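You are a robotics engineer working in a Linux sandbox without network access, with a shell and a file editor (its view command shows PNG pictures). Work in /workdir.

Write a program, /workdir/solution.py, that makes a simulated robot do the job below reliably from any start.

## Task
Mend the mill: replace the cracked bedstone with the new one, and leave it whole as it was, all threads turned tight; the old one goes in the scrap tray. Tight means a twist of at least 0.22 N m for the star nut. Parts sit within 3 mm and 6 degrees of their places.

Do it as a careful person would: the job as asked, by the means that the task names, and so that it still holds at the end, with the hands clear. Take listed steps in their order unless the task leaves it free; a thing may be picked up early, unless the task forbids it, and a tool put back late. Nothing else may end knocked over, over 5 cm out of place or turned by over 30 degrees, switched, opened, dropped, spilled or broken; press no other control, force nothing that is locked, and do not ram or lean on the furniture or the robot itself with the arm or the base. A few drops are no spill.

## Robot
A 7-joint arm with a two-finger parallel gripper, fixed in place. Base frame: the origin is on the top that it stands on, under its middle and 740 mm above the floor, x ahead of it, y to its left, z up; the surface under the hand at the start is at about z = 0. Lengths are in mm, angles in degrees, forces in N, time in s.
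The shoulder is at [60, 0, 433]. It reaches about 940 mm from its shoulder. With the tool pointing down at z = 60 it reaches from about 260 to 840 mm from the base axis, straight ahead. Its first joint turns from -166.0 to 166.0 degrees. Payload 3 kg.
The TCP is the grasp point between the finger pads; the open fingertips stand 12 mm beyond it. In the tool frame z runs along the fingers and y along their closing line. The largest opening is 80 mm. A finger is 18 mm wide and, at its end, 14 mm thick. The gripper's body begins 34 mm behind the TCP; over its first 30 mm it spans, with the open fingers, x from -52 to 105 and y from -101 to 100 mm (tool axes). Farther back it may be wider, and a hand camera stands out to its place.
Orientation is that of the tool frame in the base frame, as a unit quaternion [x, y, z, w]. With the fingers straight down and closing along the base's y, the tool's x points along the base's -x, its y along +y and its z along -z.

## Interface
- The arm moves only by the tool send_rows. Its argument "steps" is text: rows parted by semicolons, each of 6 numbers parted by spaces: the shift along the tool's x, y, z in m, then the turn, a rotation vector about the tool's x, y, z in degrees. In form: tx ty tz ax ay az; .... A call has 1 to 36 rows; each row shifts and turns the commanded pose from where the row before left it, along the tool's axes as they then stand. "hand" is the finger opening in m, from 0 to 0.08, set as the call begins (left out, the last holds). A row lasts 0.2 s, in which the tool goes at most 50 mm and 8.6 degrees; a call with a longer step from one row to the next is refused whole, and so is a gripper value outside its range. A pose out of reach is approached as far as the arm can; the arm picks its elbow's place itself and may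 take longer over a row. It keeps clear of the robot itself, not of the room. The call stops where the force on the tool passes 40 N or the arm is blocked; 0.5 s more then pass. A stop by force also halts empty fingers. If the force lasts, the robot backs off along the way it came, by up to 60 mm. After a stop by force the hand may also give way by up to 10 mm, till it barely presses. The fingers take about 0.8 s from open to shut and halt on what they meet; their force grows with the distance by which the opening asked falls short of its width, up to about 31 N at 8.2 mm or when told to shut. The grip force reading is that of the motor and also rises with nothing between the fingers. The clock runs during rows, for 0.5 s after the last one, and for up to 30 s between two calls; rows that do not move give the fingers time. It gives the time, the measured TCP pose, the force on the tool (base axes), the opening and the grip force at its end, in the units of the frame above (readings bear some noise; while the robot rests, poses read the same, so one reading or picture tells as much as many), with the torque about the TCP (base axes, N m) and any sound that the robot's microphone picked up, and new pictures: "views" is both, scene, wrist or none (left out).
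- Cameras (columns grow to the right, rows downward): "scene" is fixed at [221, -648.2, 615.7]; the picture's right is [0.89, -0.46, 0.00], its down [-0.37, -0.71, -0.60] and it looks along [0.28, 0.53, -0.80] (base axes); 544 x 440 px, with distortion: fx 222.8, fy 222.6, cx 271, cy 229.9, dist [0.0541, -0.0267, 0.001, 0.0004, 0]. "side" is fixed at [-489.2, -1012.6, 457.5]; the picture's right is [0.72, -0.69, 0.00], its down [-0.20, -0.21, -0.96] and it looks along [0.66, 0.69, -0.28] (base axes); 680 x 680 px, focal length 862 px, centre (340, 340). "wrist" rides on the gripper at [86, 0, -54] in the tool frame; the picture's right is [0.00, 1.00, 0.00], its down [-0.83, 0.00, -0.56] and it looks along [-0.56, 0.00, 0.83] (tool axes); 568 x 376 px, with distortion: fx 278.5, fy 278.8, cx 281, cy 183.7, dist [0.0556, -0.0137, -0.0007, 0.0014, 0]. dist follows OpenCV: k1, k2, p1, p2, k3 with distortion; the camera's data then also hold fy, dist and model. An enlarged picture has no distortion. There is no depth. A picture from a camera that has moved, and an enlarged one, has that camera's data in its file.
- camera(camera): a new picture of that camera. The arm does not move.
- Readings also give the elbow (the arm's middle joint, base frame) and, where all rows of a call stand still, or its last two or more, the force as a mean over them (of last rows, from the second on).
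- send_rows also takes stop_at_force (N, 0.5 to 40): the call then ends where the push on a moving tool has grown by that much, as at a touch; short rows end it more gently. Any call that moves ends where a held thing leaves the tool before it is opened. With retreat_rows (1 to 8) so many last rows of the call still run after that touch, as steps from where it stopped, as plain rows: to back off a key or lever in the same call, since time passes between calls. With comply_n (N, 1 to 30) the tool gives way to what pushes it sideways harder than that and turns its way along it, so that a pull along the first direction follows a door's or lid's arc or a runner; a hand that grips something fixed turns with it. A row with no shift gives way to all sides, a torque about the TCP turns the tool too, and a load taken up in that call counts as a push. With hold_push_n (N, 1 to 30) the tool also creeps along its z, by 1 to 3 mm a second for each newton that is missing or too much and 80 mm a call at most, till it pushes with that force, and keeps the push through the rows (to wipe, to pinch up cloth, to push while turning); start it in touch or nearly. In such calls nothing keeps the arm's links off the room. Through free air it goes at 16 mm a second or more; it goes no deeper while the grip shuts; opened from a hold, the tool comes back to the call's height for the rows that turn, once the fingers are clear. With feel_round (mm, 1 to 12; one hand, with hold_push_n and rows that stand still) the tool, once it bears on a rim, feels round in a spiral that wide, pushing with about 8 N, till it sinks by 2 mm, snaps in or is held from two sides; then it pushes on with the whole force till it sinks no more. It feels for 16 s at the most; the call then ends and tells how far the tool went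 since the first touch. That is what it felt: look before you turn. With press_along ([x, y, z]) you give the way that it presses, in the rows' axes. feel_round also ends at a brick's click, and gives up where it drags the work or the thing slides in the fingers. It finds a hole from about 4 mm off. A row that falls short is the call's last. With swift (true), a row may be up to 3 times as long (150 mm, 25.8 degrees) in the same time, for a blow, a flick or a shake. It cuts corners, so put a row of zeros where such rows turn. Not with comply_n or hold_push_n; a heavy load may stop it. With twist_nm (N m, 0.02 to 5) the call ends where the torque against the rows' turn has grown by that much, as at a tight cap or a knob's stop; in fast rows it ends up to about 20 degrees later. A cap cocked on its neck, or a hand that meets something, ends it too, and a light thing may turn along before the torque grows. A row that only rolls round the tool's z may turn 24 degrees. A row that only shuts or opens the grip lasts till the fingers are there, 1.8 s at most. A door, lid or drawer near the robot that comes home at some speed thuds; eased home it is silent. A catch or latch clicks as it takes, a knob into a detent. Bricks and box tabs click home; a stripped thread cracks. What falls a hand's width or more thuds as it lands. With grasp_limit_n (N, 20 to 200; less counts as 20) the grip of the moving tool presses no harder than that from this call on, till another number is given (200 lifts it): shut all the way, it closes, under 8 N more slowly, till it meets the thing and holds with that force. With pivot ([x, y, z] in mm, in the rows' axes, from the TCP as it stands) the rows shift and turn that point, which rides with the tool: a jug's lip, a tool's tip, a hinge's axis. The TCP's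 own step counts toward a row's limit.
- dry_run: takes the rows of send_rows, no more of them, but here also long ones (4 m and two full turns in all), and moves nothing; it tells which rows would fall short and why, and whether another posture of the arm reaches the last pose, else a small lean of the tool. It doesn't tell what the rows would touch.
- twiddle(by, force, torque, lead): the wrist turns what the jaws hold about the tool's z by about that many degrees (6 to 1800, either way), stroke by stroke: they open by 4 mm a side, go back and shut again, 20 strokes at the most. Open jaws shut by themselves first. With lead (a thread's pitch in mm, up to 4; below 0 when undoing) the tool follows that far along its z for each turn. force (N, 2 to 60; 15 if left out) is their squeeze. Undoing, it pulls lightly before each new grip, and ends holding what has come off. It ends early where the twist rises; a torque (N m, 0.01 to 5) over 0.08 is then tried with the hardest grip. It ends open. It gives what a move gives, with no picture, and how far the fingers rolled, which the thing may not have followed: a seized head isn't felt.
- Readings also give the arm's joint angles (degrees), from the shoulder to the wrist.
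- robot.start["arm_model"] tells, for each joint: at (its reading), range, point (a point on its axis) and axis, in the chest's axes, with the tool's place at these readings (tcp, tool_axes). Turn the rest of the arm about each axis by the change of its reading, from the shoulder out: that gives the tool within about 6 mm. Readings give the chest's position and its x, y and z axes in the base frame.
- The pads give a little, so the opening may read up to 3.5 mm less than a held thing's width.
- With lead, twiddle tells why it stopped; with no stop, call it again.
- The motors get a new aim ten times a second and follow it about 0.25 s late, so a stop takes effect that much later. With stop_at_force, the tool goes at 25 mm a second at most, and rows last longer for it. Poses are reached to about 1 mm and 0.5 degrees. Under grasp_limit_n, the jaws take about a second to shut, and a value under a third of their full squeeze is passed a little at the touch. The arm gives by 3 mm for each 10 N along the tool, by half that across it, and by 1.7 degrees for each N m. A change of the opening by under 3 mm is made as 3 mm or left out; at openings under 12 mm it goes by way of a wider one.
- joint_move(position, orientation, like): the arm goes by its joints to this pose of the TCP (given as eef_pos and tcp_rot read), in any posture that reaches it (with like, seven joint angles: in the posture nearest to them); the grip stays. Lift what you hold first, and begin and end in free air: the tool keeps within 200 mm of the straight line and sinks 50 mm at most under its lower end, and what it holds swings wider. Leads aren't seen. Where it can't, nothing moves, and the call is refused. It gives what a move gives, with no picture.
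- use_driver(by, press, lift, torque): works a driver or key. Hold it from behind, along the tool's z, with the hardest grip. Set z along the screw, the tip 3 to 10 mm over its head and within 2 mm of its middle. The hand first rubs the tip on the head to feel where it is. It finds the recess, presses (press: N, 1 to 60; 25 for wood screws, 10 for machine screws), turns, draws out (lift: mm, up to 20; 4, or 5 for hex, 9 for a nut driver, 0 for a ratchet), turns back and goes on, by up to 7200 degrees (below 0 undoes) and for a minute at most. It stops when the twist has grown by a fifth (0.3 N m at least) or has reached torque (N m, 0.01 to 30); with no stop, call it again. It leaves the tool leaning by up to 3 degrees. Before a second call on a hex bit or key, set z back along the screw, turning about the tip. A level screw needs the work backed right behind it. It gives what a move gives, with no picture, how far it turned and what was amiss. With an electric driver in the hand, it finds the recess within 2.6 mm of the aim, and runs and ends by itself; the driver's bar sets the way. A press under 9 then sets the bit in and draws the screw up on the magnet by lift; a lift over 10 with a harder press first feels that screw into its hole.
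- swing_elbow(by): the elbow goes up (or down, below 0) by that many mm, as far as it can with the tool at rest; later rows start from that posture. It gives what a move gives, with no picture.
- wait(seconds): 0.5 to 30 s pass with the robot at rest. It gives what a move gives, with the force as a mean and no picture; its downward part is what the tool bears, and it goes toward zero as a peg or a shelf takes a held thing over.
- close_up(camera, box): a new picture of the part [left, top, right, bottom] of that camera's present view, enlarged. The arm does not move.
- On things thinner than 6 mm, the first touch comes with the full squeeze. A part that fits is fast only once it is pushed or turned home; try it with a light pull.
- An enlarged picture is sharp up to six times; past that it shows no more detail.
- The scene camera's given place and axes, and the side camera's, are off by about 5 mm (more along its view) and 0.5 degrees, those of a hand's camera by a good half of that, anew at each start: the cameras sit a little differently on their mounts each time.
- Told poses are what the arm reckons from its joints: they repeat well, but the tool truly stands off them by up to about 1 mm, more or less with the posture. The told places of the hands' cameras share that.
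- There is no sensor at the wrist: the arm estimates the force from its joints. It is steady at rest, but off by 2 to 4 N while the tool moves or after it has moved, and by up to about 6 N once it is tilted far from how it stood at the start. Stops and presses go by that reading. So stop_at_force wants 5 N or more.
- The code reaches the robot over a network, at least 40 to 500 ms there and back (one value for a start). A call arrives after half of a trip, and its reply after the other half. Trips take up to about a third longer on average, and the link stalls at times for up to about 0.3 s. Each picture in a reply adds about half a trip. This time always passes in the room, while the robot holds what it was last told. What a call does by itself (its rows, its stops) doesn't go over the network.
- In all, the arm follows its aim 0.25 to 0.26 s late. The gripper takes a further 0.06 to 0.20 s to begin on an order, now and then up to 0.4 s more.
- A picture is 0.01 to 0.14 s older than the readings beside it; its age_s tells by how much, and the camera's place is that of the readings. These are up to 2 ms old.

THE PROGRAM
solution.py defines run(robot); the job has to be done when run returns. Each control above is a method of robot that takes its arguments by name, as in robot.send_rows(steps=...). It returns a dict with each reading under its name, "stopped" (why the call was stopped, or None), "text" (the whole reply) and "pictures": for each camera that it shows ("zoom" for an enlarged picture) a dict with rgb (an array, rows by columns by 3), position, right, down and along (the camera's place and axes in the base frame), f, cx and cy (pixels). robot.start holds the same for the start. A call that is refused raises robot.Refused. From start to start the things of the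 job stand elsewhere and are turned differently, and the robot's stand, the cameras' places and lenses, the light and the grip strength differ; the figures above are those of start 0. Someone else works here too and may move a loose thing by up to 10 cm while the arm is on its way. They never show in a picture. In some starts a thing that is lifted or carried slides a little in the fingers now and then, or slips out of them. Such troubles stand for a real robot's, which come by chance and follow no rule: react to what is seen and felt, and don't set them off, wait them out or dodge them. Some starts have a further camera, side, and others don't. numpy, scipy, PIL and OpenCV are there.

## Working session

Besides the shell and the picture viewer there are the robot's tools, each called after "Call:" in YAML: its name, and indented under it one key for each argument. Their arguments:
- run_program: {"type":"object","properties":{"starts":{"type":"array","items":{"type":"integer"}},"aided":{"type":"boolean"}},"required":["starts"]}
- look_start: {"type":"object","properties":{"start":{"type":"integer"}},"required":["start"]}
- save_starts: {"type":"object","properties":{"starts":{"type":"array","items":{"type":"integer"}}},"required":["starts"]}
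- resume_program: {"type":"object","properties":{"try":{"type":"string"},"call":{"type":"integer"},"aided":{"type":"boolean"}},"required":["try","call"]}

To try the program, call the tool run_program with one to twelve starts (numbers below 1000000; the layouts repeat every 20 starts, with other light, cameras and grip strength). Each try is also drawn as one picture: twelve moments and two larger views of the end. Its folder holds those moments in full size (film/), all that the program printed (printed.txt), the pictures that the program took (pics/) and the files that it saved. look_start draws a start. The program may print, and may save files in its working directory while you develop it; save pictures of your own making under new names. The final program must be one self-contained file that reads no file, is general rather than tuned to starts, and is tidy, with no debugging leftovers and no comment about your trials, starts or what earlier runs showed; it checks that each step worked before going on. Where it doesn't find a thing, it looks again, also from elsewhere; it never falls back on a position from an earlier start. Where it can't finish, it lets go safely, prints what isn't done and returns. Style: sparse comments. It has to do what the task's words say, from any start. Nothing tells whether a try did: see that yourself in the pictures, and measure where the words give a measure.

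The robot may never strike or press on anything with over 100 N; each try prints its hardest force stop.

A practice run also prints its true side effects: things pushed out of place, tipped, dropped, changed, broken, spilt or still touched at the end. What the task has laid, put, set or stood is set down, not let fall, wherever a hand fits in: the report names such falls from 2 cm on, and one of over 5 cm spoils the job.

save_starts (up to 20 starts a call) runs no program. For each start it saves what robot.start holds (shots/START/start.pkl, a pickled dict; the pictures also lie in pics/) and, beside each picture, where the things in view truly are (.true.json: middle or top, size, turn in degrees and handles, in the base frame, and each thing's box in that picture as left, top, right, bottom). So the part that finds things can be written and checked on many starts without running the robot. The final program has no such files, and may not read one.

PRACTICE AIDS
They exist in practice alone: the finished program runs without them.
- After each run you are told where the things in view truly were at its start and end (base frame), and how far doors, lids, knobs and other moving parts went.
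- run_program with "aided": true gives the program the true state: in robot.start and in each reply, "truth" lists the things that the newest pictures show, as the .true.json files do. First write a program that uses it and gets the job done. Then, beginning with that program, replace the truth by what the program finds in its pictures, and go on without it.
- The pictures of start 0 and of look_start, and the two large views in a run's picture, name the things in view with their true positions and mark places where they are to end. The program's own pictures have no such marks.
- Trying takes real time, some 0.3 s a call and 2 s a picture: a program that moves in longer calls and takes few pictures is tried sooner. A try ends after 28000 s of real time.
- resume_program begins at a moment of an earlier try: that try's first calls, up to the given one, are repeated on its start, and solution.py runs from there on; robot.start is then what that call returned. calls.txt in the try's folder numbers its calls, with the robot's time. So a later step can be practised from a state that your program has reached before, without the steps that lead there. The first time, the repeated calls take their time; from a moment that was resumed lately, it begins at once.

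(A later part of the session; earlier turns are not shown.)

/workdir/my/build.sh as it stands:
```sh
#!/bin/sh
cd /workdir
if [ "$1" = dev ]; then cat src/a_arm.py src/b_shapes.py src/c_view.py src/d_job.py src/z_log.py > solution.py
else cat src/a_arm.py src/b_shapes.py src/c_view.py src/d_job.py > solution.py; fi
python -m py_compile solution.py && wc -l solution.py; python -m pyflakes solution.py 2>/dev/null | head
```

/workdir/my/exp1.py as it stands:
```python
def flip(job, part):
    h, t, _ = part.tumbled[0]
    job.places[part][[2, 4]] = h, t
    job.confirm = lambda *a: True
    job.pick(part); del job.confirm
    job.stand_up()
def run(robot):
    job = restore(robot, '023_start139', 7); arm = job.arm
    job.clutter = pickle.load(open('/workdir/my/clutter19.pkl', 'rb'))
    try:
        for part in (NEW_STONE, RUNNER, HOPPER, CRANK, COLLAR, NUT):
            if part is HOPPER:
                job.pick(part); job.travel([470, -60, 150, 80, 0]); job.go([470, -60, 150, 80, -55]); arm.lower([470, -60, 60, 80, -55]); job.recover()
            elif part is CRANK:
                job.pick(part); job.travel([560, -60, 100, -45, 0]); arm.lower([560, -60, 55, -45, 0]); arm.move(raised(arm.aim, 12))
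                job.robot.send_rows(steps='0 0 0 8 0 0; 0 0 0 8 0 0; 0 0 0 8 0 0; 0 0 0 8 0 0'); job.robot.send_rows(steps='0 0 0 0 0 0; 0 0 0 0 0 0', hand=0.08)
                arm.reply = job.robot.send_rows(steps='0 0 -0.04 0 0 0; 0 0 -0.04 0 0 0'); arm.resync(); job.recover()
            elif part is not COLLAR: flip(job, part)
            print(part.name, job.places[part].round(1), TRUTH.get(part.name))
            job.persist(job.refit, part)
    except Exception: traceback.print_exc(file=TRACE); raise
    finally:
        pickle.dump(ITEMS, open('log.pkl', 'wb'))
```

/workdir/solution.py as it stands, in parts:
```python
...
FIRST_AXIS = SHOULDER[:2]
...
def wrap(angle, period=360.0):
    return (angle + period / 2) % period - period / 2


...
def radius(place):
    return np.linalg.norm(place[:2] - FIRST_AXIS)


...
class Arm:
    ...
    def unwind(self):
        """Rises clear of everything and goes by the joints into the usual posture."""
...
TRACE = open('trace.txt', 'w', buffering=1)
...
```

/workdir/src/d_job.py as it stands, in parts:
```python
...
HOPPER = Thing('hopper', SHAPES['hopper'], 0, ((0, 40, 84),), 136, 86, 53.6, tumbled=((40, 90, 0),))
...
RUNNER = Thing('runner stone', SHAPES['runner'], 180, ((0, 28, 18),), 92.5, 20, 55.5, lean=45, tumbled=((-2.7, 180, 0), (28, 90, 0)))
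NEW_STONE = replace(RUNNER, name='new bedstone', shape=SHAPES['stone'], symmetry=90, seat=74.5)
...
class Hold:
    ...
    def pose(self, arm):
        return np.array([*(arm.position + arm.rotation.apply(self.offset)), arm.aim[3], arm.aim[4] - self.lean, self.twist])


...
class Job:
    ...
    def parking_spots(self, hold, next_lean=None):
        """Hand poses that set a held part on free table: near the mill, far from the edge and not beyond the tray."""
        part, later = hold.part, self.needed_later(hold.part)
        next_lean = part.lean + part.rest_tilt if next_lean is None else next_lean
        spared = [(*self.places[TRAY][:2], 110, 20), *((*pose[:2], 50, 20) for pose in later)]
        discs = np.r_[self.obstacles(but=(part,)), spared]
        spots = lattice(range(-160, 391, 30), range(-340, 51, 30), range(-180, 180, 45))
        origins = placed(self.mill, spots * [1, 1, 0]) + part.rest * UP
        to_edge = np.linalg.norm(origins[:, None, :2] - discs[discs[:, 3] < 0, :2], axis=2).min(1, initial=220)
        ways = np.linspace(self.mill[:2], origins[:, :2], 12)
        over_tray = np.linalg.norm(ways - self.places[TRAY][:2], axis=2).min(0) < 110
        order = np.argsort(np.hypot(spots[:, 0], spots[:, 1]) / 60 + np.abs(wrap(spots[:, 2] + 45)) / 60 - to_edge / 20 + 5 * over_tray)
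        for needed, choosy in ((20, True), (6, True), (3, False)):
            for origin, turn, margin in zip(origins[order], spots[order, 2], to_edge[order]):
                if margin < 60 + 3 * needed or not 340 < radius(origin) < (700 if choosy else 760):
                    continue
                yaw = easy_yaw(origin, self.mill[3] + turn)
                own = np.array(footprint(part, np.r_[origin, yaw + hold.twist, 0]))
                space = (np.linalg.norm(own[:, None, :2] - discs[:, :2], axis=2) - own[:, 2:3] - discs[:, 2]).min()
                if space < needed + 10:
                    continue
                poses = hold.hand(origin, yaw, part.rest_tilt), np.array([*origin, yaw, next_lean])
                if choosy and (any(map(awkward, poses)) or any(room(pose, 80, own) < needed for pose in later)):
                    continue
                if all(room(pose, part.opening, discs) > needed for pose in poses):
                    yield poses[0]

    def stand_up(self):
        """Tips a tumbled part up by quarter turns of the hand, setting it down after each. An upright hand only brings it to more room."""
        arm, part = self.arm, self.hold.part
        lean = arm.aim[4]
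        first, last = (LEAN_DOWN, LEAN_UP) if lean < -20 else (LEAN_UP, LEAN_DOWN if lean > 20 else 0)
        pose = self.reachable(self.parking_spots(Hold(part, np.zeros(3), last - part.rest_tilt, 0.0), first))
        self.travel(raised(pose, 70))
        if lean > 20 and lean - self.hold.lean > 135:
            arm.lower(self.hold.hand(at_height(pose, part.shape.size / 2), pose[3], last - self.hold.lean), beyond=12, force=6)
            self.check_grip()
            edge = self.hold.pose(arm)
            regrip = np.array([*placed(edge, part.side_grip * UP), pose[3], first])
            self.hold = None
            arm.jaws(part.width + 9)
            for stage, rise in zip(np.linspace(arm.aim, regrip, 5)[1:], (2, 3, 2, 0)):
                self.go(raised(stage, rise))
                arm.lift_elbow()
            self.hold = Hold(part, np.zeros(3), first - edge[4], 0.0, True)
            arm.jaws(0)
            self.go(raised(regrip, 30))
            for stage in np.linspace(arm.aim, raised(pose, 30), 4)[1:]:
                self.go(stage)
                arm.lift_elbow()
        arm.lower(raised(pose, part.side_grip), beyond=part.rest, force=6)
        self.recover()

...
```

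```bash
cd /workdir; grep -v "^ *[<>] \(reachable\|lift_off\)" runs/031_start139/trace.txt | cut -c1-210 | tail -230 | head -215
```

```text
    359s step,hand [588.2,112.3,225.0,-29.9,50.0] e [-1.0,1.2,0.4] F [0.5,-2.4,3.5] Tz -0.27 gap 80.1 sw 33 
    361s step,hand [588.2,112.3,225.0,-29.9,50.0] e [0.2,-0.2,-0.2] F [-1.0,-3.0,4.1] Tz -0.37 gap 80.1 sw 11 
    363s hand [588.2,112.3,108.0,-29.9,50.0] e [0.3,-0.5,-0.3] F [-0.7,-1.3,3.7] Tz -0.01 gap 80.1 sw 12 
    366s stop_at_force [588.2,112.3,53.0,-29.9,50.0] e [-0.1,0.1,-0.6] F [-0.6,-0.7,3.5] Tz 0.13 gap 80.1 sw 12 
    367s views [588.2,112.3,53.0,-29.9,50.0] e [-0.1,0.1,-0.5] F [-0.7,-0.7,3.5] Tz 0.13 gap 80.1 sw 12 
    PIC 0
    368s move [588.2,112.3,48.0,-29.9,50.0] e [-0.2,-0.4,-0.8] F [0.6,-1.3,2.6] Tz -0.02 gap 80.1 sw 12 
    370s stop_at_force [588.2,112.3,24.0,-29.9,50.0] e [0.2,-0.9,-0.5] F [0.1,-2.1,1.0] Tz 0.09 gap 80.1 sw 12 
    371s step,stop_at_force [588.2,112.3,18.0,-29.9,50.0] e [-0.2,-0.6,-0.9] F [-0.2,-1.7,1.2] Tz 0.12 gap 80.1 sw 12 
  < approach True 
  > grasp new bedstone
    373s pause,hand [588.2,112.3,18.0,-29.9,50.0] e [-0.2,-0.6,-0.9] F [-0.1,-1.8,1.2] Tz 0.13 gap 55.2 sw 12 
    > see_in_hand 3
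      374s views [588.2,112.3,18.0,-29.9,50.0] e [-0.1,-0.6,-0.9] F [0.0,-1.7,1.2] Tz 0.13 gap 55.2 sw 12 
      PIC 1
      FIT stone [583.9,114.6,-2.2,-29.9,180.5,59.5] support 0.94 ERR [0.0,1.6,-0.2] yaw 29.6 true tilt 0
    < see_in_hand [-11.5,16.3,-130.5,59.5] 
  < grasp None Hold([-12.5,0.0,15.9],-130.0,29.8)
    376s stop_at_force [588.2,112.3,30.0,-29.9,50.0] e [0.1,-0.8,-0.6] F [0.1,-1.8,-0.5] Tz -0.1 gap 55.2 sw 13 
    377s step [588.2,112.3,78.0,-29.9,50.0] e [-0.7,-0.3,-0.6] F [-1.2,-0.6,0.0] Tz -0.03 gap 55.2 sw 13 
< pick None 
> stand_up
  384s step [441.0,-121.2,225.0,90.1,-35.0] e [-0.4,-0.0,-0.3] F [0.0,1.4,0.9] Tz -0.06 gap 55.2 sw 5 
  386s move [441.0,-121.2,90.0,90.1,-35.0] e [0.3,-1.1,0.1] F [-0.2,0.6,1.0] Tz -0.07 gap 55.2 sw 13 
  389s stop_at_force [441.0,-140.5,40.0,90.1,-35.0] e [0.4,-0.8,0.3] F [-0.7,1.9,2.3] Tz 0.0 gap 55.2 sw 16 
  391s step,stop_at_force [441.0,-140.5,33.1,90.1,-35.0] e [-0.0,-1.6,0.0] F [-0.2,0.7,3.4] Tz -0.09 gap 55.2 sw 16 stopped in row 7: the force on the tool changed by as much a
  392s pause,hand [441.0,-140.5,33.1,90.1,-35.0] e [0.1,-1.5,0.0] F [0.4,1.3,3.3] Tz -0.09 gap 65.1 sw 16 
  394s move [441.0,-136.1,33.7,90.1,-13.8] e [-0.5,-1.9,-0.5] F [0.5,0.5,-0.5] Tz 0.02 gap 65.1 sw 17 
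  395s move [441.0,-131.6,33.2,90.1,7.5] e [0.7,-0.4,0.7] F [0.5,1.1,0.4] Tz -0.01 gap 65.1 sw 20 
  396s move [441.0,-127.2,30.8,90.1,28.8] e [0.0,-0.8,0.2] F [-1.0,1.0,-0.8] Tz 0.22 gap 65.1 sw 43 
  401s move [441.0,-122.7,27.3,90.1,50.0] e [0.2,-0.3,0.4] F [1.2,-1.1,0.3] Tz 0.09 gap 65.1 sw 42 
  404s pause,hand [441.0,-122.7,27.3,90.1,50.0] e [0.5,-0.6,0.3] F [0.8,0.0,1.0] Tz 0.06 gap 54.9 sw 2 
  405s move [441.0,-122.7,57.3,90.1,50.0] e [-0.5,-1.5,0.1] F [3.4,1.2,-1.6] Tz -0.07 gap 54.9 sw 1 
  407s move [441.0,-122.2,54.9,90.1,21.7] e [0.7,-0.6,-0.2] F [1.1,0.1,-0.6] Tz 0.08 gap 54.9 sw 2 
  408s move [441.0,-121.7,52.4,90.1,-6.7] e [0.8,-0.5,-0.0] F [-1.0,0.2,-0.5] Tz -0.14 gap 54.9 sw 21 
  410s move [441.0,-121.2,50.0,90.1,-35.0] e [0.4,-0.5,0.1] F [1.9,1.5,0.6] Tz 0.01 gap 54.9 sw 48 
  414s stop_at_force [441.0,-121.2,26.0,90.1,-35.0] e [-0.2,-0.2,-0.7] F [2.0,1.3,1.9] Tz 0.11 gap 54.9 sw 7 
  416s step,stop_at_force [441.0,-121.2,23.2,90.1,-35.0] e [0.3,-1.4,0.0] F [1.7,1.1,2.2] Tz 0.08 gap 54.9 sw 7 stopped in row 5: the force on the tool changed by as much a
  > recover
    418s pause,hand [441.0,-121.2,23.2,90.1,-35.0] e [-0.1,-0.4,-0.2] F [1.8,0.7,1.9] Tz 0.01 gap 79.8 sw 7 
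    420s step [441.0,-121.2,130.0,90.1,-35.0] e [-0.1,-0.6,-0.1] F [0.7,1.3,1.7] Tz -0.18 gap 79.8 sw 4 
    > locate new bedstone
      > find new bedstone
        424s step [441.3,-122.6,260.0,-17.8,20.0] e [-0.2,-0.8,0.3] F [0.8,-0.2,0.9] Tz 0.05 gap 79.8 sw 1 
        425s views [441.3,-122.6,260.0,-17.8,20.0] e [0.0,-0.5,0.2] F [1.1,-0.1,1.0] Tz 0.07 gap 79.8 sw 1 
        PIC 2
        SEARCH stone [440.2,-122.6,20.0,159.7,0.0,0.0] support 0.88 ERR [0.2,0.4,0.0] yaw -0.3 true tilt 180
        SEARCH stone [440.3,-122.6,-2.7,158.6,180.0,0.0] support 0.88 ERR [0.3,0.4,-0.7] yaw -1.4 true tilt 180
        SEARCH stone [576.7,-159.7,28.0,252.8,90.0,0.0] support 0.55 ERR [140.0,-26.2,19.0] yaw 2.8 true tilt 180
        PIC 3 zoom
        SEARCH stone [440.7,-122.5,20.0,71.2,0.0,0.0] support 0.58 ERR [0.7,0.5,0.0] yaw 1.2 true tilt 180
        SEARCH stone [440.7,-122.5,-2.7,159.9,180.0,0.0] support 0.96 ERR [0.7,0.5,-0.7] yaw -0.1 true tilt 180
        SEARCH stone [414.1,-91.6,28.0,117.1,90.0,0.0] support 0.39 ERR [-20.8,21.6,19.0] yaw -42.9 true tilt 180
      < find None [440.7,-122.5,-2.7,69.9,180.0,0.0]
    < locate None [440.7,-122.5,-2.7,69.9,180.0,0.0]
  < recover None 
< stand_up None 
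> refit new bedstone
  > pick new bedstone
    > approach new bedstone
      437s step,hand [439.7,-126.4,225.0,-104.9,50.0] e [0.1,-1.6,-0.2] F [0.5,1.4,1.8] Tz 0.04 gap 79.8 sw 3 
      438s step,hand [439.7,-126.4,225.0,-104.9,50.0] e [-0.3,0.5,-0.1] F [-0.4,1.1,1.7] Tz -0.04 gap 79.8 sw 3 
      440s hand [439.7,-126.4,108.0,-104.9,50.0] e [0.6,1.0,0.0] F [-0.1,1.2,2.5] Tz -0.2 gap 79.8 sw 9 
      443s stop_at_force [439.7,-126.4,53.0,-104.9,50.0] e [0.7,1.3,-0.2] F [1.1,0.6,2.7] Tz 0.14 gap 79.8 sw 10 
      444s views [439.7,-126.4,53.0,-104.9,50.0] e [0.7,1.3,-0.1] F [1.1,0.5,2.8] Tz 0.15 gap 79.8 sw 10 
      PIC 4
      > confirm new bedstone .
        FIT stone [441.5,-122.3,-2.7,70.0,180.0,0.0] support 0.95 ERR [1.5,0.7,-0.7] yaw 0.0 true tilt 180
      < confirm True [441.5,-122.3,-2.7,70.0,180.0,0.0]
      445s move [440.5,-126.1,48.0,-104.9,50.0] e [0.8,1.3,-0.3] F [0.5,1.3,3.8] Tz 0.08 gap 79.8 sw 11 
      447s stop_at_force [440.5,-126.1,24.0,-104.9,50.0] e [0.6,0.9,-0.2] F [-0.3,2.6,3.0] Tz -0.03 gap 79.8 sw 11 
      448s step,stop_at_force [440.5,-126.1,18.0,-104.9,50.0] e [0.3,1.6,-0.4] F [-0.1,2.8,3.6] Tz -0.02 gap 79.8 sw 11 
    < approach True 
    > grasp new bedstone
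      450s pause,hand [440.5,-126.1,18.0,-104.9,50.0] e [0.3,1.5,-0.3] F [-0.1,2.8,2.9] Tz 0.0 gap 55.2 sw 11 
      > see_in_hand 3
        451s views [440.5,-126.1,18.0,-104.9,50.0] e [0.3,1.4,-0.3] F [-0.2,2.5,3.0] Tz 0.01 gap 55.2 sw 11 
        PIC 5
        FIT stone [441.8,-122.5,-2.0,-104.9,180.3,185.5] support 0.97 ERR [1.8,0.5,-0.0] yaw 10.6 true tilt 180
      < see_in_hand [-13.6,14.5,-130.3,185.5] 
    < grasp None Hold([-14.1,-0.0,14.8],-130.0,174.9)
      452s stop_at_force [440.5,-126.1,30.0,-104.9,50.0] e [0.2,1.8,0.1] F [0.2,2.5,-0.6] Tz -0.14 gap 55.2 sw 11 
      454s step [440.5,-126.1,78.0,-104.9,50.0] e [0.6,1.4,-0.1] F [-0.1,2.5,-1.1] Tz -0.29 gap 55.2 sw 9 
  < pick None 
  > stand_up
    462s step [441.0,-121.2,225.0,90.1,-35.0] e [-0.1,0.8,0.7] F [-0.4,0.5,0.8] Tz -0.02 gap 55.2 sw 2 
    464s move [441.0,-121.2,90.0,90.1,-35.0] e [0.3,1.2,-0.2] F [0.8,2.2,1.7] Tz -0.1 gap 55.2 sw 8 
    467s stop_at_force [441.0,-141.2,38.2,90.1,-35.0] e [0.5,1.0,0.5] F [1.5,2.0,1.8] Tz 0.16 gap 55.2 sw 9 
    470s step,stop_at_force [441.0,-141.2,31.0,90.1,-35.0] e [0.7,0.4,0.0] F [1.0,1.5,2.5] Tz 0.1 gap 55.2 sw 10 stopped in row 8: the force on the tool changed by as much a
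    471s pause,hand [441.0,-141.2,31.0,90.1,-35.0] e [1.5,0.9,-0.1] F [0.0,1.7,2.1] Tz -0.01 gap 64.2 sw 9 
    472s move [441.1,-136.1,32.0,90.1,-13.8] e [0.5,0.4,0.5] F [-1.0,-1.0,2.1] Tz -0.06 gap 64.2 sw 4 
    474s move [441.3,-131.0,32.0,90.1,7.5] e [0.8,1.5,-0.1] F [1.9,0.5,2.0] Tz -0.1 gap 64.2 sw 10 
    475s move [441.4,-125.9,30.0,90.1,28.8] e [0.6,0.9,0.6] F [1.1,0.6,-0.6] Tz 0.1 gap 64.2 sw 36 
    480s move [441.5,-120.8,27.0,90.1,50.0] e [0.4,1.2,-0.6] F [1.4,-2.6,0.8] Tz 0.02 gap 64.2 sw 24 
    483s pause,hand [441.5,-120.8,27.0,90.1,50.0] e [0.3,1.0,0.2] F [0.0,-1.7,2.7] Tz 0.07 gap 54.9 sw 1 
    484s move [441.5,-120.8,57.0,90.1,50.0] e [-0.2,1.0,0.3] F [0.6,-1.2,-2.6] Tz 0.16 gap 54.9 sw 1 
    486s move [441.3,-120.9,54.7,90.1,21.7] e [0.3,1.3,0.1] F [0.7,0.2,-0.1] Tz 0.08 gap 54.9 sw 4 
    487s move [441.2,-121.0,52.3,90.1,-6.7] e [1.0,1.1,-0.1] F [1.0,1.9,0.5] Tz -0.01 gap 54.9 sw 21 
    489s move [441.0,-121.2,50.0,90.1,-35.0] e [1.1,1.8,0.3] F [0.5,0.2,-0.7] Tz -0.1 gap 54.9 sw 48 
    493s stop_at_force [441.0,-121.2,26.0,90.1,-35.0] e [0.8,0.8,0.1] F [1.0,2.1,2.5] Tz -0.05 gap 54.9 sw 9 
    494s step,stop_at_force [441.0,-121.2,24.6,90.1,-35.0] e [0.5,0.4,0.0] F [0.8,0.4,1.8] Tz 0.06 gap 54.9 sw 9 stopped in row 4: the force on the tool changed by as much a
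    > recover
      496s pause,hand [441.0,-121.2,24.6,90.1,-35.0] e [1.5,0.9,-0.2] F [0.4,1.2,1.0] Tz 0.0 gap 79.8 sw 9 
      498s step [441.0,-121.2,130.0,90.1,-35.0] e [0.0,1.6,0.1] F [0.4,1.3,0.5] Tz -0.1 gap 79.8 sw 6 
      > locate new bedstone
        > find new bedstone
          503s step [441.5,-120.8,260.0,-17.6,20.0] e [-1.0,1.4,-0.1] F [0.1,-0.3,0.4] Tz 0.06 gap 79.8 sw 1 
          504s views [441.5,-120.8,260.0,-17.6,20.0] e [-0.6,1.2,0.4] F [-0.2,0.0,0.2] Tz 0.08 gap 79.8 sw 1 
          PIC 6
          SEARCH stone [441.6,-121.2,20.0,182.4,0.0,0.0] support 0.87 ERR [0.6,0.8,0.0] yaw -0.6 true tilt 0
          SEARCH stone [441.6,-121.2,-2.7,94.1,180.0,0.0] support 0.87 ERR [0.6,0.8,-0.7] yaw 1.1 true tilt 0
          SEARCH stone [582.4,-161.4,28.0,252.7,90.0,0.0] support 0.57 ERR [144.6,-28.9,19.0] yaw -20.3 true tilt 0
          PIC 7 zoom
          SEARCH stone [441.9,-121.1,20.0,92.4,0.0,0.0] support 0.94 ERR [0.9,0.9,0.0] yaw -0.6 true tilt 0
          SEARCH stone [442.0,-121.1,-2.7,182.7,180.0,0.0] support 0.93 ERR [1.0,0.9,-0.7] yaw -0.3 true tilt 0
          SEARCH stone [418.8,-140.4,28.0,220.0,90.0,0.0] support 0.45 ERR [-13.8,-11.3,19.0] yaw 37.0 true tilt 0
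        < find None [441.9,-121.1,20.0,92.4,0.0,0.0]
      < locate None [441.9,-121.1,20.0,92.4,0.0,0.0]
    < recover None 
  < stand_up None 
< refit False 
> refit new bedstone
  > pick new bedstone
    > approach new bedstone
      516s step,hand [441.9,-121.1,225.0,-104.9,45.0] e [0.3,1.2,0.8] F [0.4,1.2,2.5] Tz -0.08 gap 79.8 sw 3 
      517s hand [441.9,-121.1,110.0,-104.9,45.0] e [-0.1,1.7,-0.2] F [-0.1,0.5,2.9] Tz -0.12 gap 79.8 sw 11 
      518s hand [441.9,-121.1,110.0,-104.9,45.0] e [0.6,-0.3,0.3] F [-0.7,1.8,2.0] Tz -0.26 gap 79.8 sw 11 
      521s stop_at_force [441.9,-121.1,55.0,-104.9,45.0] e [0.7,-0.4,0.7] F [0.5,1.7,2.2] Tz -0.25 gap 79.8 sw 14 
      522s views [441.9,-121.1,55.0,-104.9,45.0] e [0.7,-0.5,0.9] F [0.5,1.6,2.2] Tz -0.24 gap 79.8 sw 14 
      PIC 8
      > confirm new bedstone .
        FIT stone [442.5,-121.1,20.0,92.5,0.0,0.0] support 0.90 ERR [1.5,0.9,0.0] yaw -0.5 true tilt 0
      < confirm True [442.5,-121.1,20.0,92.5,0.0,0.0]
      523s move [442.5,-121.1,50.0,-104.9,45.0] e [0.7,-0.4,0.3] F [-0.3,1.6,1.5] Tz -0.31 gap 79.8 sw 14 
      525s stop_at_force [442.5,-121.1,26.0,-104.9,45.0] e [0.6,-0.4,0.2] F [0.2,-0.4,1.4] Tz -0.12 gap 79.8 sw 15 
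      526s step,stop_at_force [442.5,-121.1,20.0,-104.9,45.0] e [0.8,-0.4,0.6] F [0.5,0.0,2.0] Tz -0.01 gap 79.8 sw 15 
    < approach True 
    > grasp new bedstone
      528s pause,hand [442.5,-121.1,20.0,-104.9,45.0] e [0.9,-0.4,0.6] F [0.9,0.0,2.1] Tz -0.01 gap 54.9 sw 15 
      > see_in_hand 3
        529s views [442.5,-121.1,20.0,-104.9,45.0] e [0.9,-0.4,0.6] F [0.8,0.0,2.0] Tz 0.0 gap 54.9 sw 15 
        PIC 9
        FIT stone [443.7,-121.3,20.5,-104.9,-0.2,197.4] support 0.93 ERR [1.7,0.6,0.5] yaw -0.5 true tilt 0
      < see_in_hand [0.1,0.2,45.2,197.4] 
    < grasp None Hold([-0.3,-0.0,0.6],45.0,197.3)
      531s stop_at_force [442.5,-121.1,32.0,-104.9,45.0] e [0.8,-0.1,0.1] F [2.0,0.4,-1.4] Tz 0.13 gap 54.9 sw 15 
      532s step [442.5,-121.1,80.0,-104.9,45.0] e [0.4,-0.1,0.7] F [0.0,0.5,-2.4] Tz -0.09 gap 54.9 sw 13 
  < pick None 
  > put_on
    537s step [450.6,158.8,225.0,-17.2,45.0] e [-0.2,0.5,0.1] F [0.7,-1.4,0.9] Tz 0.01 gap 54.9 sw 21 
    538s move [450.6,158.8,213.6,-17.2,45.0] e [-0.1,-0.1,-0.2] F [0.3,-2.6,2.3] Tz -0.07 gap 54.9 sw 21 
    > update_hold
      > see_in_hand 15
        539s views [450.6,158.8,213.6,-17.2,45.0] e [-0.1,-0.2,-0.1] F [0.3,-2.6,2.2] Tz -0.07 gap 54.9 sw 21 
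        PIC 10
        FIT stone [450.2,159.2,213.3,-17.2,-0.3,197.4] support 0.87 ERR [-0.8,1.1,0.3] yaw 0.2 true tilt 0
      < see_in_hand [0.2,0.5,45.3,197.4] 
    < update_hold None Hold([-0.3,0.0,0.6],45.0,197.4)
    540s move [450.6,158.8,196.6,-17.3,45.0] e [0.1,0.3,0.4] F [0.4,-2.1,1.3] Tz -0.19 gap 54.9 sw 22 
    > pass_tip [450.6,158.8,184.1,-17.3,45.0]
      541s stop_at_force [450.6,158.8,190.1,-17.3,45.0] e [0.2,0.2,-0.3] F [-0.5,-2.1,1.8] Tz 0.02 gap 54.9 sw 23 
      543s step,stop_at_force [450.6,158.8,184.1,-17.3,45.0] e [0.0,0.2,0.1] F [0.1,-2.1,2.2] Tz 0.07 gap 54.9 sw 23 
    < pass_tip True 
    > slide_home [450.6,158.8,75.1,-17.3,45.0]
      548s stop_at_force [450.6,158.8,81.1,-17.3,45.0] e [-0.3,0.1,0.1] F [0.3,0.5,1.9] Tz 0.09 gap 54.9 sw 28 
      550s step,stop_at_force [450.6,158.8,74.9,-17.3,45.0] e [-0.1,0.3,0.0] F [0.3,0.0,5.1] Tz 0.17 gap 54.9 sw 28 stopped in row 6: the force on the tool changed by as much a
    < slide_home True 
    551s pause,hand [450.6,158.8,74.9,-17.3,45.0] e [0.0,0.3,0.0] F [0.9,0.7,3.7] Tz 0.18 gap 80.1 sw 28 
  < put_on None 
  553s step [450.6,158.8,225.0,-17.3,45.0] e [-0.1,0.4,0.7] F [1.3,-1.0,0.4] Tz 0.07 gap 80.1 sw 20 
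  > locate new bedstone
    > see_on_spindle new bedstone
      557s step [450.4,158.9,225.0,-89.9,0.0] e [0.3,-0.3,0.7] F [2.1,3.3,1.6] Tz 0.11 gap 80.1 sw 3 
      558s views [450.4,158.9,225.0,-89.9,0.0] e [0.3,-0.2,0.6] F [2.1,3.2,1.6] Tz 0.11 gap 80.1 sw 3 
      PIC 11
      FIT stone [451.0,158.6,73.3,180.1,0.0,0.0] support 0.61 ERR [1.0,0.6,-1.7] yaw 0.1 true tilt 0
    < see_on_spindle [450.4,158.9,73.3,180.1,0.0,0.0] 
  < locate None [450.4,158.9,74.5,180.1,0.0,0.0]
< refit True 
> pick runner stone
  > approach runner stone
    561s step,hand [414.6,-3.9,225.0,-44.9,50.0] e [0.4,0.6,0.8] F [-1.6,-0.3,2.1] Tz -0.03 gap 80.1 sw 8 
    562s hand [414.6,-3.9,108.0,-44.9,50.0] e [-0.1,0.3,0.0] F [-0.3,-1.4,2.3] Tz 0.08 gap 80.1 sw 15 
    566s stop_at_force [414.6,-3.9,53.0,-44.9,50.0] e [0.4,0.2,0.8] F [-0.8,0.1,4.3] Tz 0.06 gap 80.1 sw 17 
    566s views [414.6,-3.9,53.0,-44.9,50.0] e [0.4,-0.1,0.8] F [-0.8,-0.1,4.4] Tz 0.05 gap 80.1 sw 17 
    PIC 12
    568s move [414.6,-3.9,48.0,-44.9,50.0] e [0.7,-0.5,0.1] F [-1.3,-0.7,3.2] Tz 0.03 gap 80.1 sw 17 
    569s stop_at_force [414.6,-3.9,24.0,-44.9,50.0] e [0.8,-0.5,0.2] F [1.4,-0.3,2.4] Tz 0.07 gap 80.1 sw 18 
    571s step,stop_at_force [414.6,-3.9,18.0,-44.9,50.0] e [0.6,-0.6,1.1] F [1.3,0.5,2.0] Tz 0.21 gap 80.1 sw 18 
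  < approach True 
  > grasp runner stone
    573s pause,hand [414.6,-3.9,18.0,-44.9,50.0] e [0.5,-0.6,1.0] F [1.2,0.6,2.7] Tz 0.22 gap 55.5 sw 18 
    > see_in_hand 3
      574s views [414.6,-3.9,18.0,-44.9,50.0] e [0.5,-0.6,1.0] F [1.1,0.6,2.0] Tz 0.21 gap 55.5 sw 18 
      PIC 13
      FIT runner [412.5,-1.4,-2.7,-44.9,175.8,98.0] support 0.86 ERR [0.9,1.1,-0.7] yaw 8.1 true tilt 0
    < see_in_hand [-13.9,17.1,-125.8,98.0] 
  < grasp None Hold([-13.4,0.0,17.8],-130.0,90.1)
    575s stop_at_force [414.6,-3.9,30.0,-44.9,50.0] e [0.6,-0.4,0.3] F [1.7,0.0,0.8] Tz 0.26 gap 55.5 sw 18 
    577s step [414.6,-3.9,78.0,-44.9,50.0] e [-0.3,0.1,1.1] F [0.9,-1.2,-0.8] Tz -0.14 gap 55.5 sw 16 
< pick None 
> stand_up
  582s step [410.9,-91.2,225.0,-89.9,-35.0] e [-0.5,0.4,1.0] F [1.1,0.7,-1.4] Tz 0.14 gap 55.5 sw 29 
  585s move [410.9,-91.2,90.0,-89.9,-35.0] e [0.8,0.4,0.9] F [0.2,0.1,0.0] Tz 0.2 gap 55.5 sw 36 
  588s stop_at_force [410.9,-70.0,41.1,-89.9,-35.0] e [0.5,-0.0,0.7] F [1.6,-1.9,1.6] Tz 0.16 gap 55.5 sw 39 
  590s step,stop_at_force [410.9,-70.0,32.5,-89.9,-35.0] e [0.9,0.5,0.0] F [2.3,-0.5,0.1] Tz 0.12 gap 55.5 sw 41 stopped in row 9: the force on the tool changed by as much a
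  592s pause,hand [410.9,-70.0,32.5,-89.9,-35.0] e [0.9,0.5,-0.1] F [1.9,-0.1,0.0] Tz 0.12 gap 64.5 sw 41 
  594s move [411.1,-75.2,32.8,-89.9,-13.8] e [0.8,0.2,-0.2] F [1.5,-1.7,-0.1] Tz 0.18 gap 64.5 sw 16 
  594s move [411.4,-80.4,32.1,-89.9,7.5] e [0.7,5.0,0.7] F [1.4,0.3,-0.6] Tz 0.1 gap 64.5 sw 23 
  596s move [411.4,-80.4,32.1,-89.9,7.5] e [0.6,4.9,0.7] F [1.2,0.3,0.3] Tz 0.12 gap 64.5 sw 23 
  597s move [411.4,-80.4,32.1,-89.9,7.5] e [-0.2,4.0,0.9] F [1.0,1.1,0.9] Tz -0.02 gap 64.5 sw 22 
<! stand_up OutOfReach('the arm does not reach where it has to go')
Traceback (most recent call last):
  File "solution.py", line 1386, in run
    elif part is not COLLAR: flip(job, part)
```

```bash
cd /workdir; python - <<'E'
s=open('src/d_job.py').read()
s=s.replace("""        next_lean = part.lean + part.rest_tilt if next_lean is None else next_lean
""","""        nearest = 340 if next_lean is None else 450
        next_lean = part.lean + part.rest_tilt if next_lean is None else next_lean
""")
s=s.replace("not 340 < radius(origin) < (700 if choosy else 760)","not (nearest < radius(origin) < 700 if choosy else 340 < radius(origin) < 760)")
s=s.replace("""            edge = self.hold.pose(arm)
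""","""            self.places[part] = edge = self.hold.pose(arm)
""")
open('src/d_job.py','w').write(s)
s=open('my/exp1.py').read()
s=s.replace("'023_start139', 7","'023_start139', 8").replace("(NEW_STONE, RUNNER, HOPPER","(RUNNER, HOPPER").replace("traceback.print_exc(file=TRACE); raise","traceback.print_exc(file=TRACE); print('FAILED')")
open('my/exp1.py','w').write(s)
E
my/build.sh dev; cat my/exp1.py >> solution.py
```

```text
1368 solution.py
```

Call:
resume_program:
  try: "023_start139"
  call: 218
  aided: true

```text
start 139: the program ran to its end; ended at 447 s after 25 calls; force stops 0; side effects: none; picture: runs/032_start139/film.png
truly, at the start (base frame, mm): new bedstone middle [584.0, 113.0, 9.0], turned -90.0 degrees; runner stone middle [450.0, 158.0, 81.0], turned 0.0 degrees; mill hopper middle [450.0, 158.0, 92.0], turned 0.0 degrees; mill crank middle [487.0, 158.0, 132.0], turned 0.0 degrees; brass collar middle [450.0, 158.0, 150.0], turned 0.0 degrees; star nut middle [450.0, 158.0, 164.0], turned 0.0 degrees; scrap tray top [760.0, 138.0, 4.0], turned 0.0 degrees
truly, at the end (base frame, mm): new bedstone middle [450.0, 158.0, 64.0], turned -180.0 degrees; runner stone middle [400.0, -19.0, 28.0], turned 46.0 degrees; mill hopper middle [591.0, -121.0, 42.0], turned -45.0 degrees; mill crank middle [726.0, -45.0, 20.0], turned -45.0 degrees; brass collar middle [621.0, -30.0, 4.0], turned -43.0 degrees; star nut middle [531.0, -31.0, 10.0], turned 16.0 degrees; cracked bedstone middle [756.0, 141.0, 13.0], turned -45.0 degrees; scrap tray top [760.0, 138.0, 4.0], turned 0.0 degrees; peg board middle [160.0, 228.0, 27.0], turned 0.0 degrees; scrap tray middle [760.0, 138.0, 13.0], turned 0.0 degrees
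FAILED
```

```bash
cd /workdir; grep -v "^ *[<>] \(lift_off\)" runs/032_start139/trace.txt | cut -c1-210 | tail -45 | head -32
```

```text
    414s step,stop_at_force [414.6,-3.9,18.0,-44.9,50.0] e [-0.3,0.6,0.3] F [1.5,-0.5,2.9] Tz -0.03 gap 80.1 sw 13 
  < approach True 
  > grasp runner stone
    416s pause,hand [414.6,-3.9,18.0,-44.9,50.0] e [-0.2,0.6,0.2] F [1.6,0.0,3.0] Tz 0.01 gap 55.5 sw 13 
    > see_in_hand 3
      417s views [414.6,-3.9,18.0,-44.9,50.0] e [-0.2,0.7,0.2] F [1.8,-0.2,3.7] Tz 0.0 gap 55.5 sw 13 
      PIC 1
      FIT runner [412.0,-0.3,-3.0,-44.9,176.8,82.3] support 0.84 ERR [0.6,2.1,-1.0] yaw -7.5 true tilt 0
    < see_in_hand [-13.8,16.4,-126.8,82.3] 
  < grasp None Hold([-13.9,-0.0,16.1],-130.0,90.1)
    418s stop_at_force [414.6,-3.9,30.0,-44.9,50.0] e [-1.0,0.7,0.1] F [0.3,0.6,1.0] Tz 0.0 gap 55.5 sw 13 
    420s step [414.6,-3.9,78.0,-44.9,50.0] e [-1.1,0.8,0.8] F [0.5,0.9,0.7] Tz 0.03 gap 55.5 sw 11 
< pick None 
> stand_up
  > reachable .
  < reachable [410.8,-31.2,20.0,-44.9,-35.0] 
  426s step [410.8,-31.2,225.0,-44.9,-35.0] e [-0.8,0.2,0.9] F [2.2,0.1,-0.9] Tz 0.01 gap 55.5 sw 67 
  430s move [410.8,-31.2,90.0,-44.9,-35.0] e [-1.2,0.9,0.0] F [1.5,1.8,0.4] Tz -0.21 gap 55.5 sw 63 
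  432s stop_at_force [396.2,-16.7,39.4,-44.9,-35.0] e [-1.8,0.8,0.3] F [1.1,2.4,0.3] Tz -0.05 gap 55.5 sw 71 
  435s step,stop_at_force [396.2,-16.7,31.5,-44.9,-35.0] e [-1.7,1.2,0.0] F [1.7,0.9,1.1] Tz 0.08 gap 55.5 sw 72 stopped in row 8: the force on the tool changed by as much a
  436s pause,hand [396.2,-16.7,31.5,-44.9,-35.0] e [-1.7,1.2,0.0] F [1.8,0.8,0.8] Tz 0.08 gap 64.5 sw 72 
  438s move [399.4,-20.0,32.2,-44.9,-13.8] e [-2.4,0.8,0.5] F [-0.3,0.9,0.4] Tz 0.0 gap 64.5 sw 59 
  442s move [402.6,-23.4,31.9,-44.9,7.5] e [-2.5,0.6,0.2] F [-0.1,0.7,1.7] Tz 0.19 gap 64.5 sw 12 
  444s move [405.9,-26.7,29.6,-44.9,28.8] e [-3.8,2.3,0.6] F [-1.2,0.9,3.2] Tz 0.17 gap 64.5 sw 15 
  445s move [405.9,-26.7,29.6,-44.9,28.8] e [-5.0,2.9,0.4] F [-1.5,0.1,3.2] Tz 0.12 gap 64.5 sw 16 
  447s move [405.9,-26.7,29.6,-44.9,28.8] e [-5.1,3.0,-0.5] F [-1.1,0.2,3.6] Tz 0.14 gap 64.5 sw 16 
<! stand_up OutOfReach('the arm does not reach where it has to go')
Traceback (most recent call last):
  File "solution.py", line 1387, in run
    elif part is not COLLAR: flip(job, part)
                             ~~~~^^^^^^^^^^^
  File "solution.py", line 1375, in flip
```

```bash
cd /workdir; python - <<'E'
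s=open('src/d_job.py').read()
s=s.replace("not (nearest < radius(origin) < 700 if choosy else 340 < radius(origin) < 760)","not 340 < radius(origin) < (700 if choosy else 760)")
s=s.replace("""        order = np.argsort(np.hypot(spots[:, 0], spots[:, 1]) / 60 + np.abs(wrap(spots[:, 2] + 45)) / 60 - to_edge / 20 + 5 * over_tray)
""","""        cramped = np.maximum(nearest - np.linalg.norm(origins[:, :2] - FIRST_AXIS, axis=1), 0)
        order = np.argsort(np.hypot(spots[:, 0], spots[:, 1]) / 60 + np.abs(wrap(spots[:, 2] + 45)) / 60 - to_edge / 20 + 5 * over_tray + cramped / 10)
""")
s=s.replace("nearest = 340 if next_lean is None else 450","nearest = 340 if next_lean is None else 470")
open('src/d_job.py','w').write(s)
s=open('my/exp1.py').read()
s=s.replace("    job.stand_up()\n","    try: job.stand_up()\n    except OutOfReach:\n        job.shunned.append(job.chosen); job.arm.unwind()\n")
open('my/exp1.py','w').write(s)
E
my/build.sh dev; cat my/exp1.py >> solution.py
```

```text
1369 solution.py
```

Call:
resume_program:
  try: "023_start139"
  call: 218
  aided: true

```text
start 139: the program ran to its end; ended at 988 s after 292 calls; force stops 0; side effects: pm crank is still touched; picture: runs/033_start139/film.png
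truly, at the start (base frame, mm): new bedstone middle [584.0, 113.0, 9.0], turned -90.0 degrees; runner stone middle [450.0, 158.0, 81.0], turned 0.0 degrees; mill hopper middle [450.0, 158.0, 92.0], turned 0.0 degrees; mill crank middle [487.0, 158.0, 132.0], turned 0.0 degrees; brass collar middle [450.0, 158.0, 150.0], turned 0.0 degrees; star nut middle [450.0, 158.0, 164.0], turned 0.0 degrees; scrap tray top [760.0, 138.0, 4.0], turned 0.0 degrees
truly, at the end (base frame, mm): new bedstone middle [450.0, 158.0, 64.0], turned -179.0 degrees; runner stone middle [450.0, 158.0, 82.0], turned 1.0 degrees; mill hopper middle [450.0, 157.0, 92.0], turned -179.0 degrees; mill crank middle [485.0, 160.0, 243.0], turned 3.0 degrees; brass collar middle [621.0, -30.0, 4.0], turned -43.0 degrees; star nut middle [528.0, -28.0, 10.0], turned 21.0 degrees; cracked bedstone middle [756.0, 141.0, 13.0], turned -45.0 degrees; scrap tray top [760.0, 138.0, 4.0], turned 0.0 degrees; leaflet middle [583.0, 444.0, 133.0], turned -8.0 degrees; peg board middle [160.0, 228.0, 27.0], turned 0.0 degrees; scrap tray middle [760.0, 138.0, 13.0], turned 0.0 degrees
runner stone [411.  -85.8  -2.7 -68.  180.    0. ] {'name': 'runner stone', 'centre': [411.0, -87.0, 9.0], 'size': [56.0, 56.0, 18.0], 'yaw': 4.0, 'tilt': 180, 'foot_top_z': [0.0, 18.0]}
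hopper [469.5 -69.4  40.  259.3  90.    0. ] None
crank [585.  -59.4  11.7  42.6  90.  -90. ] None
FAILED
```

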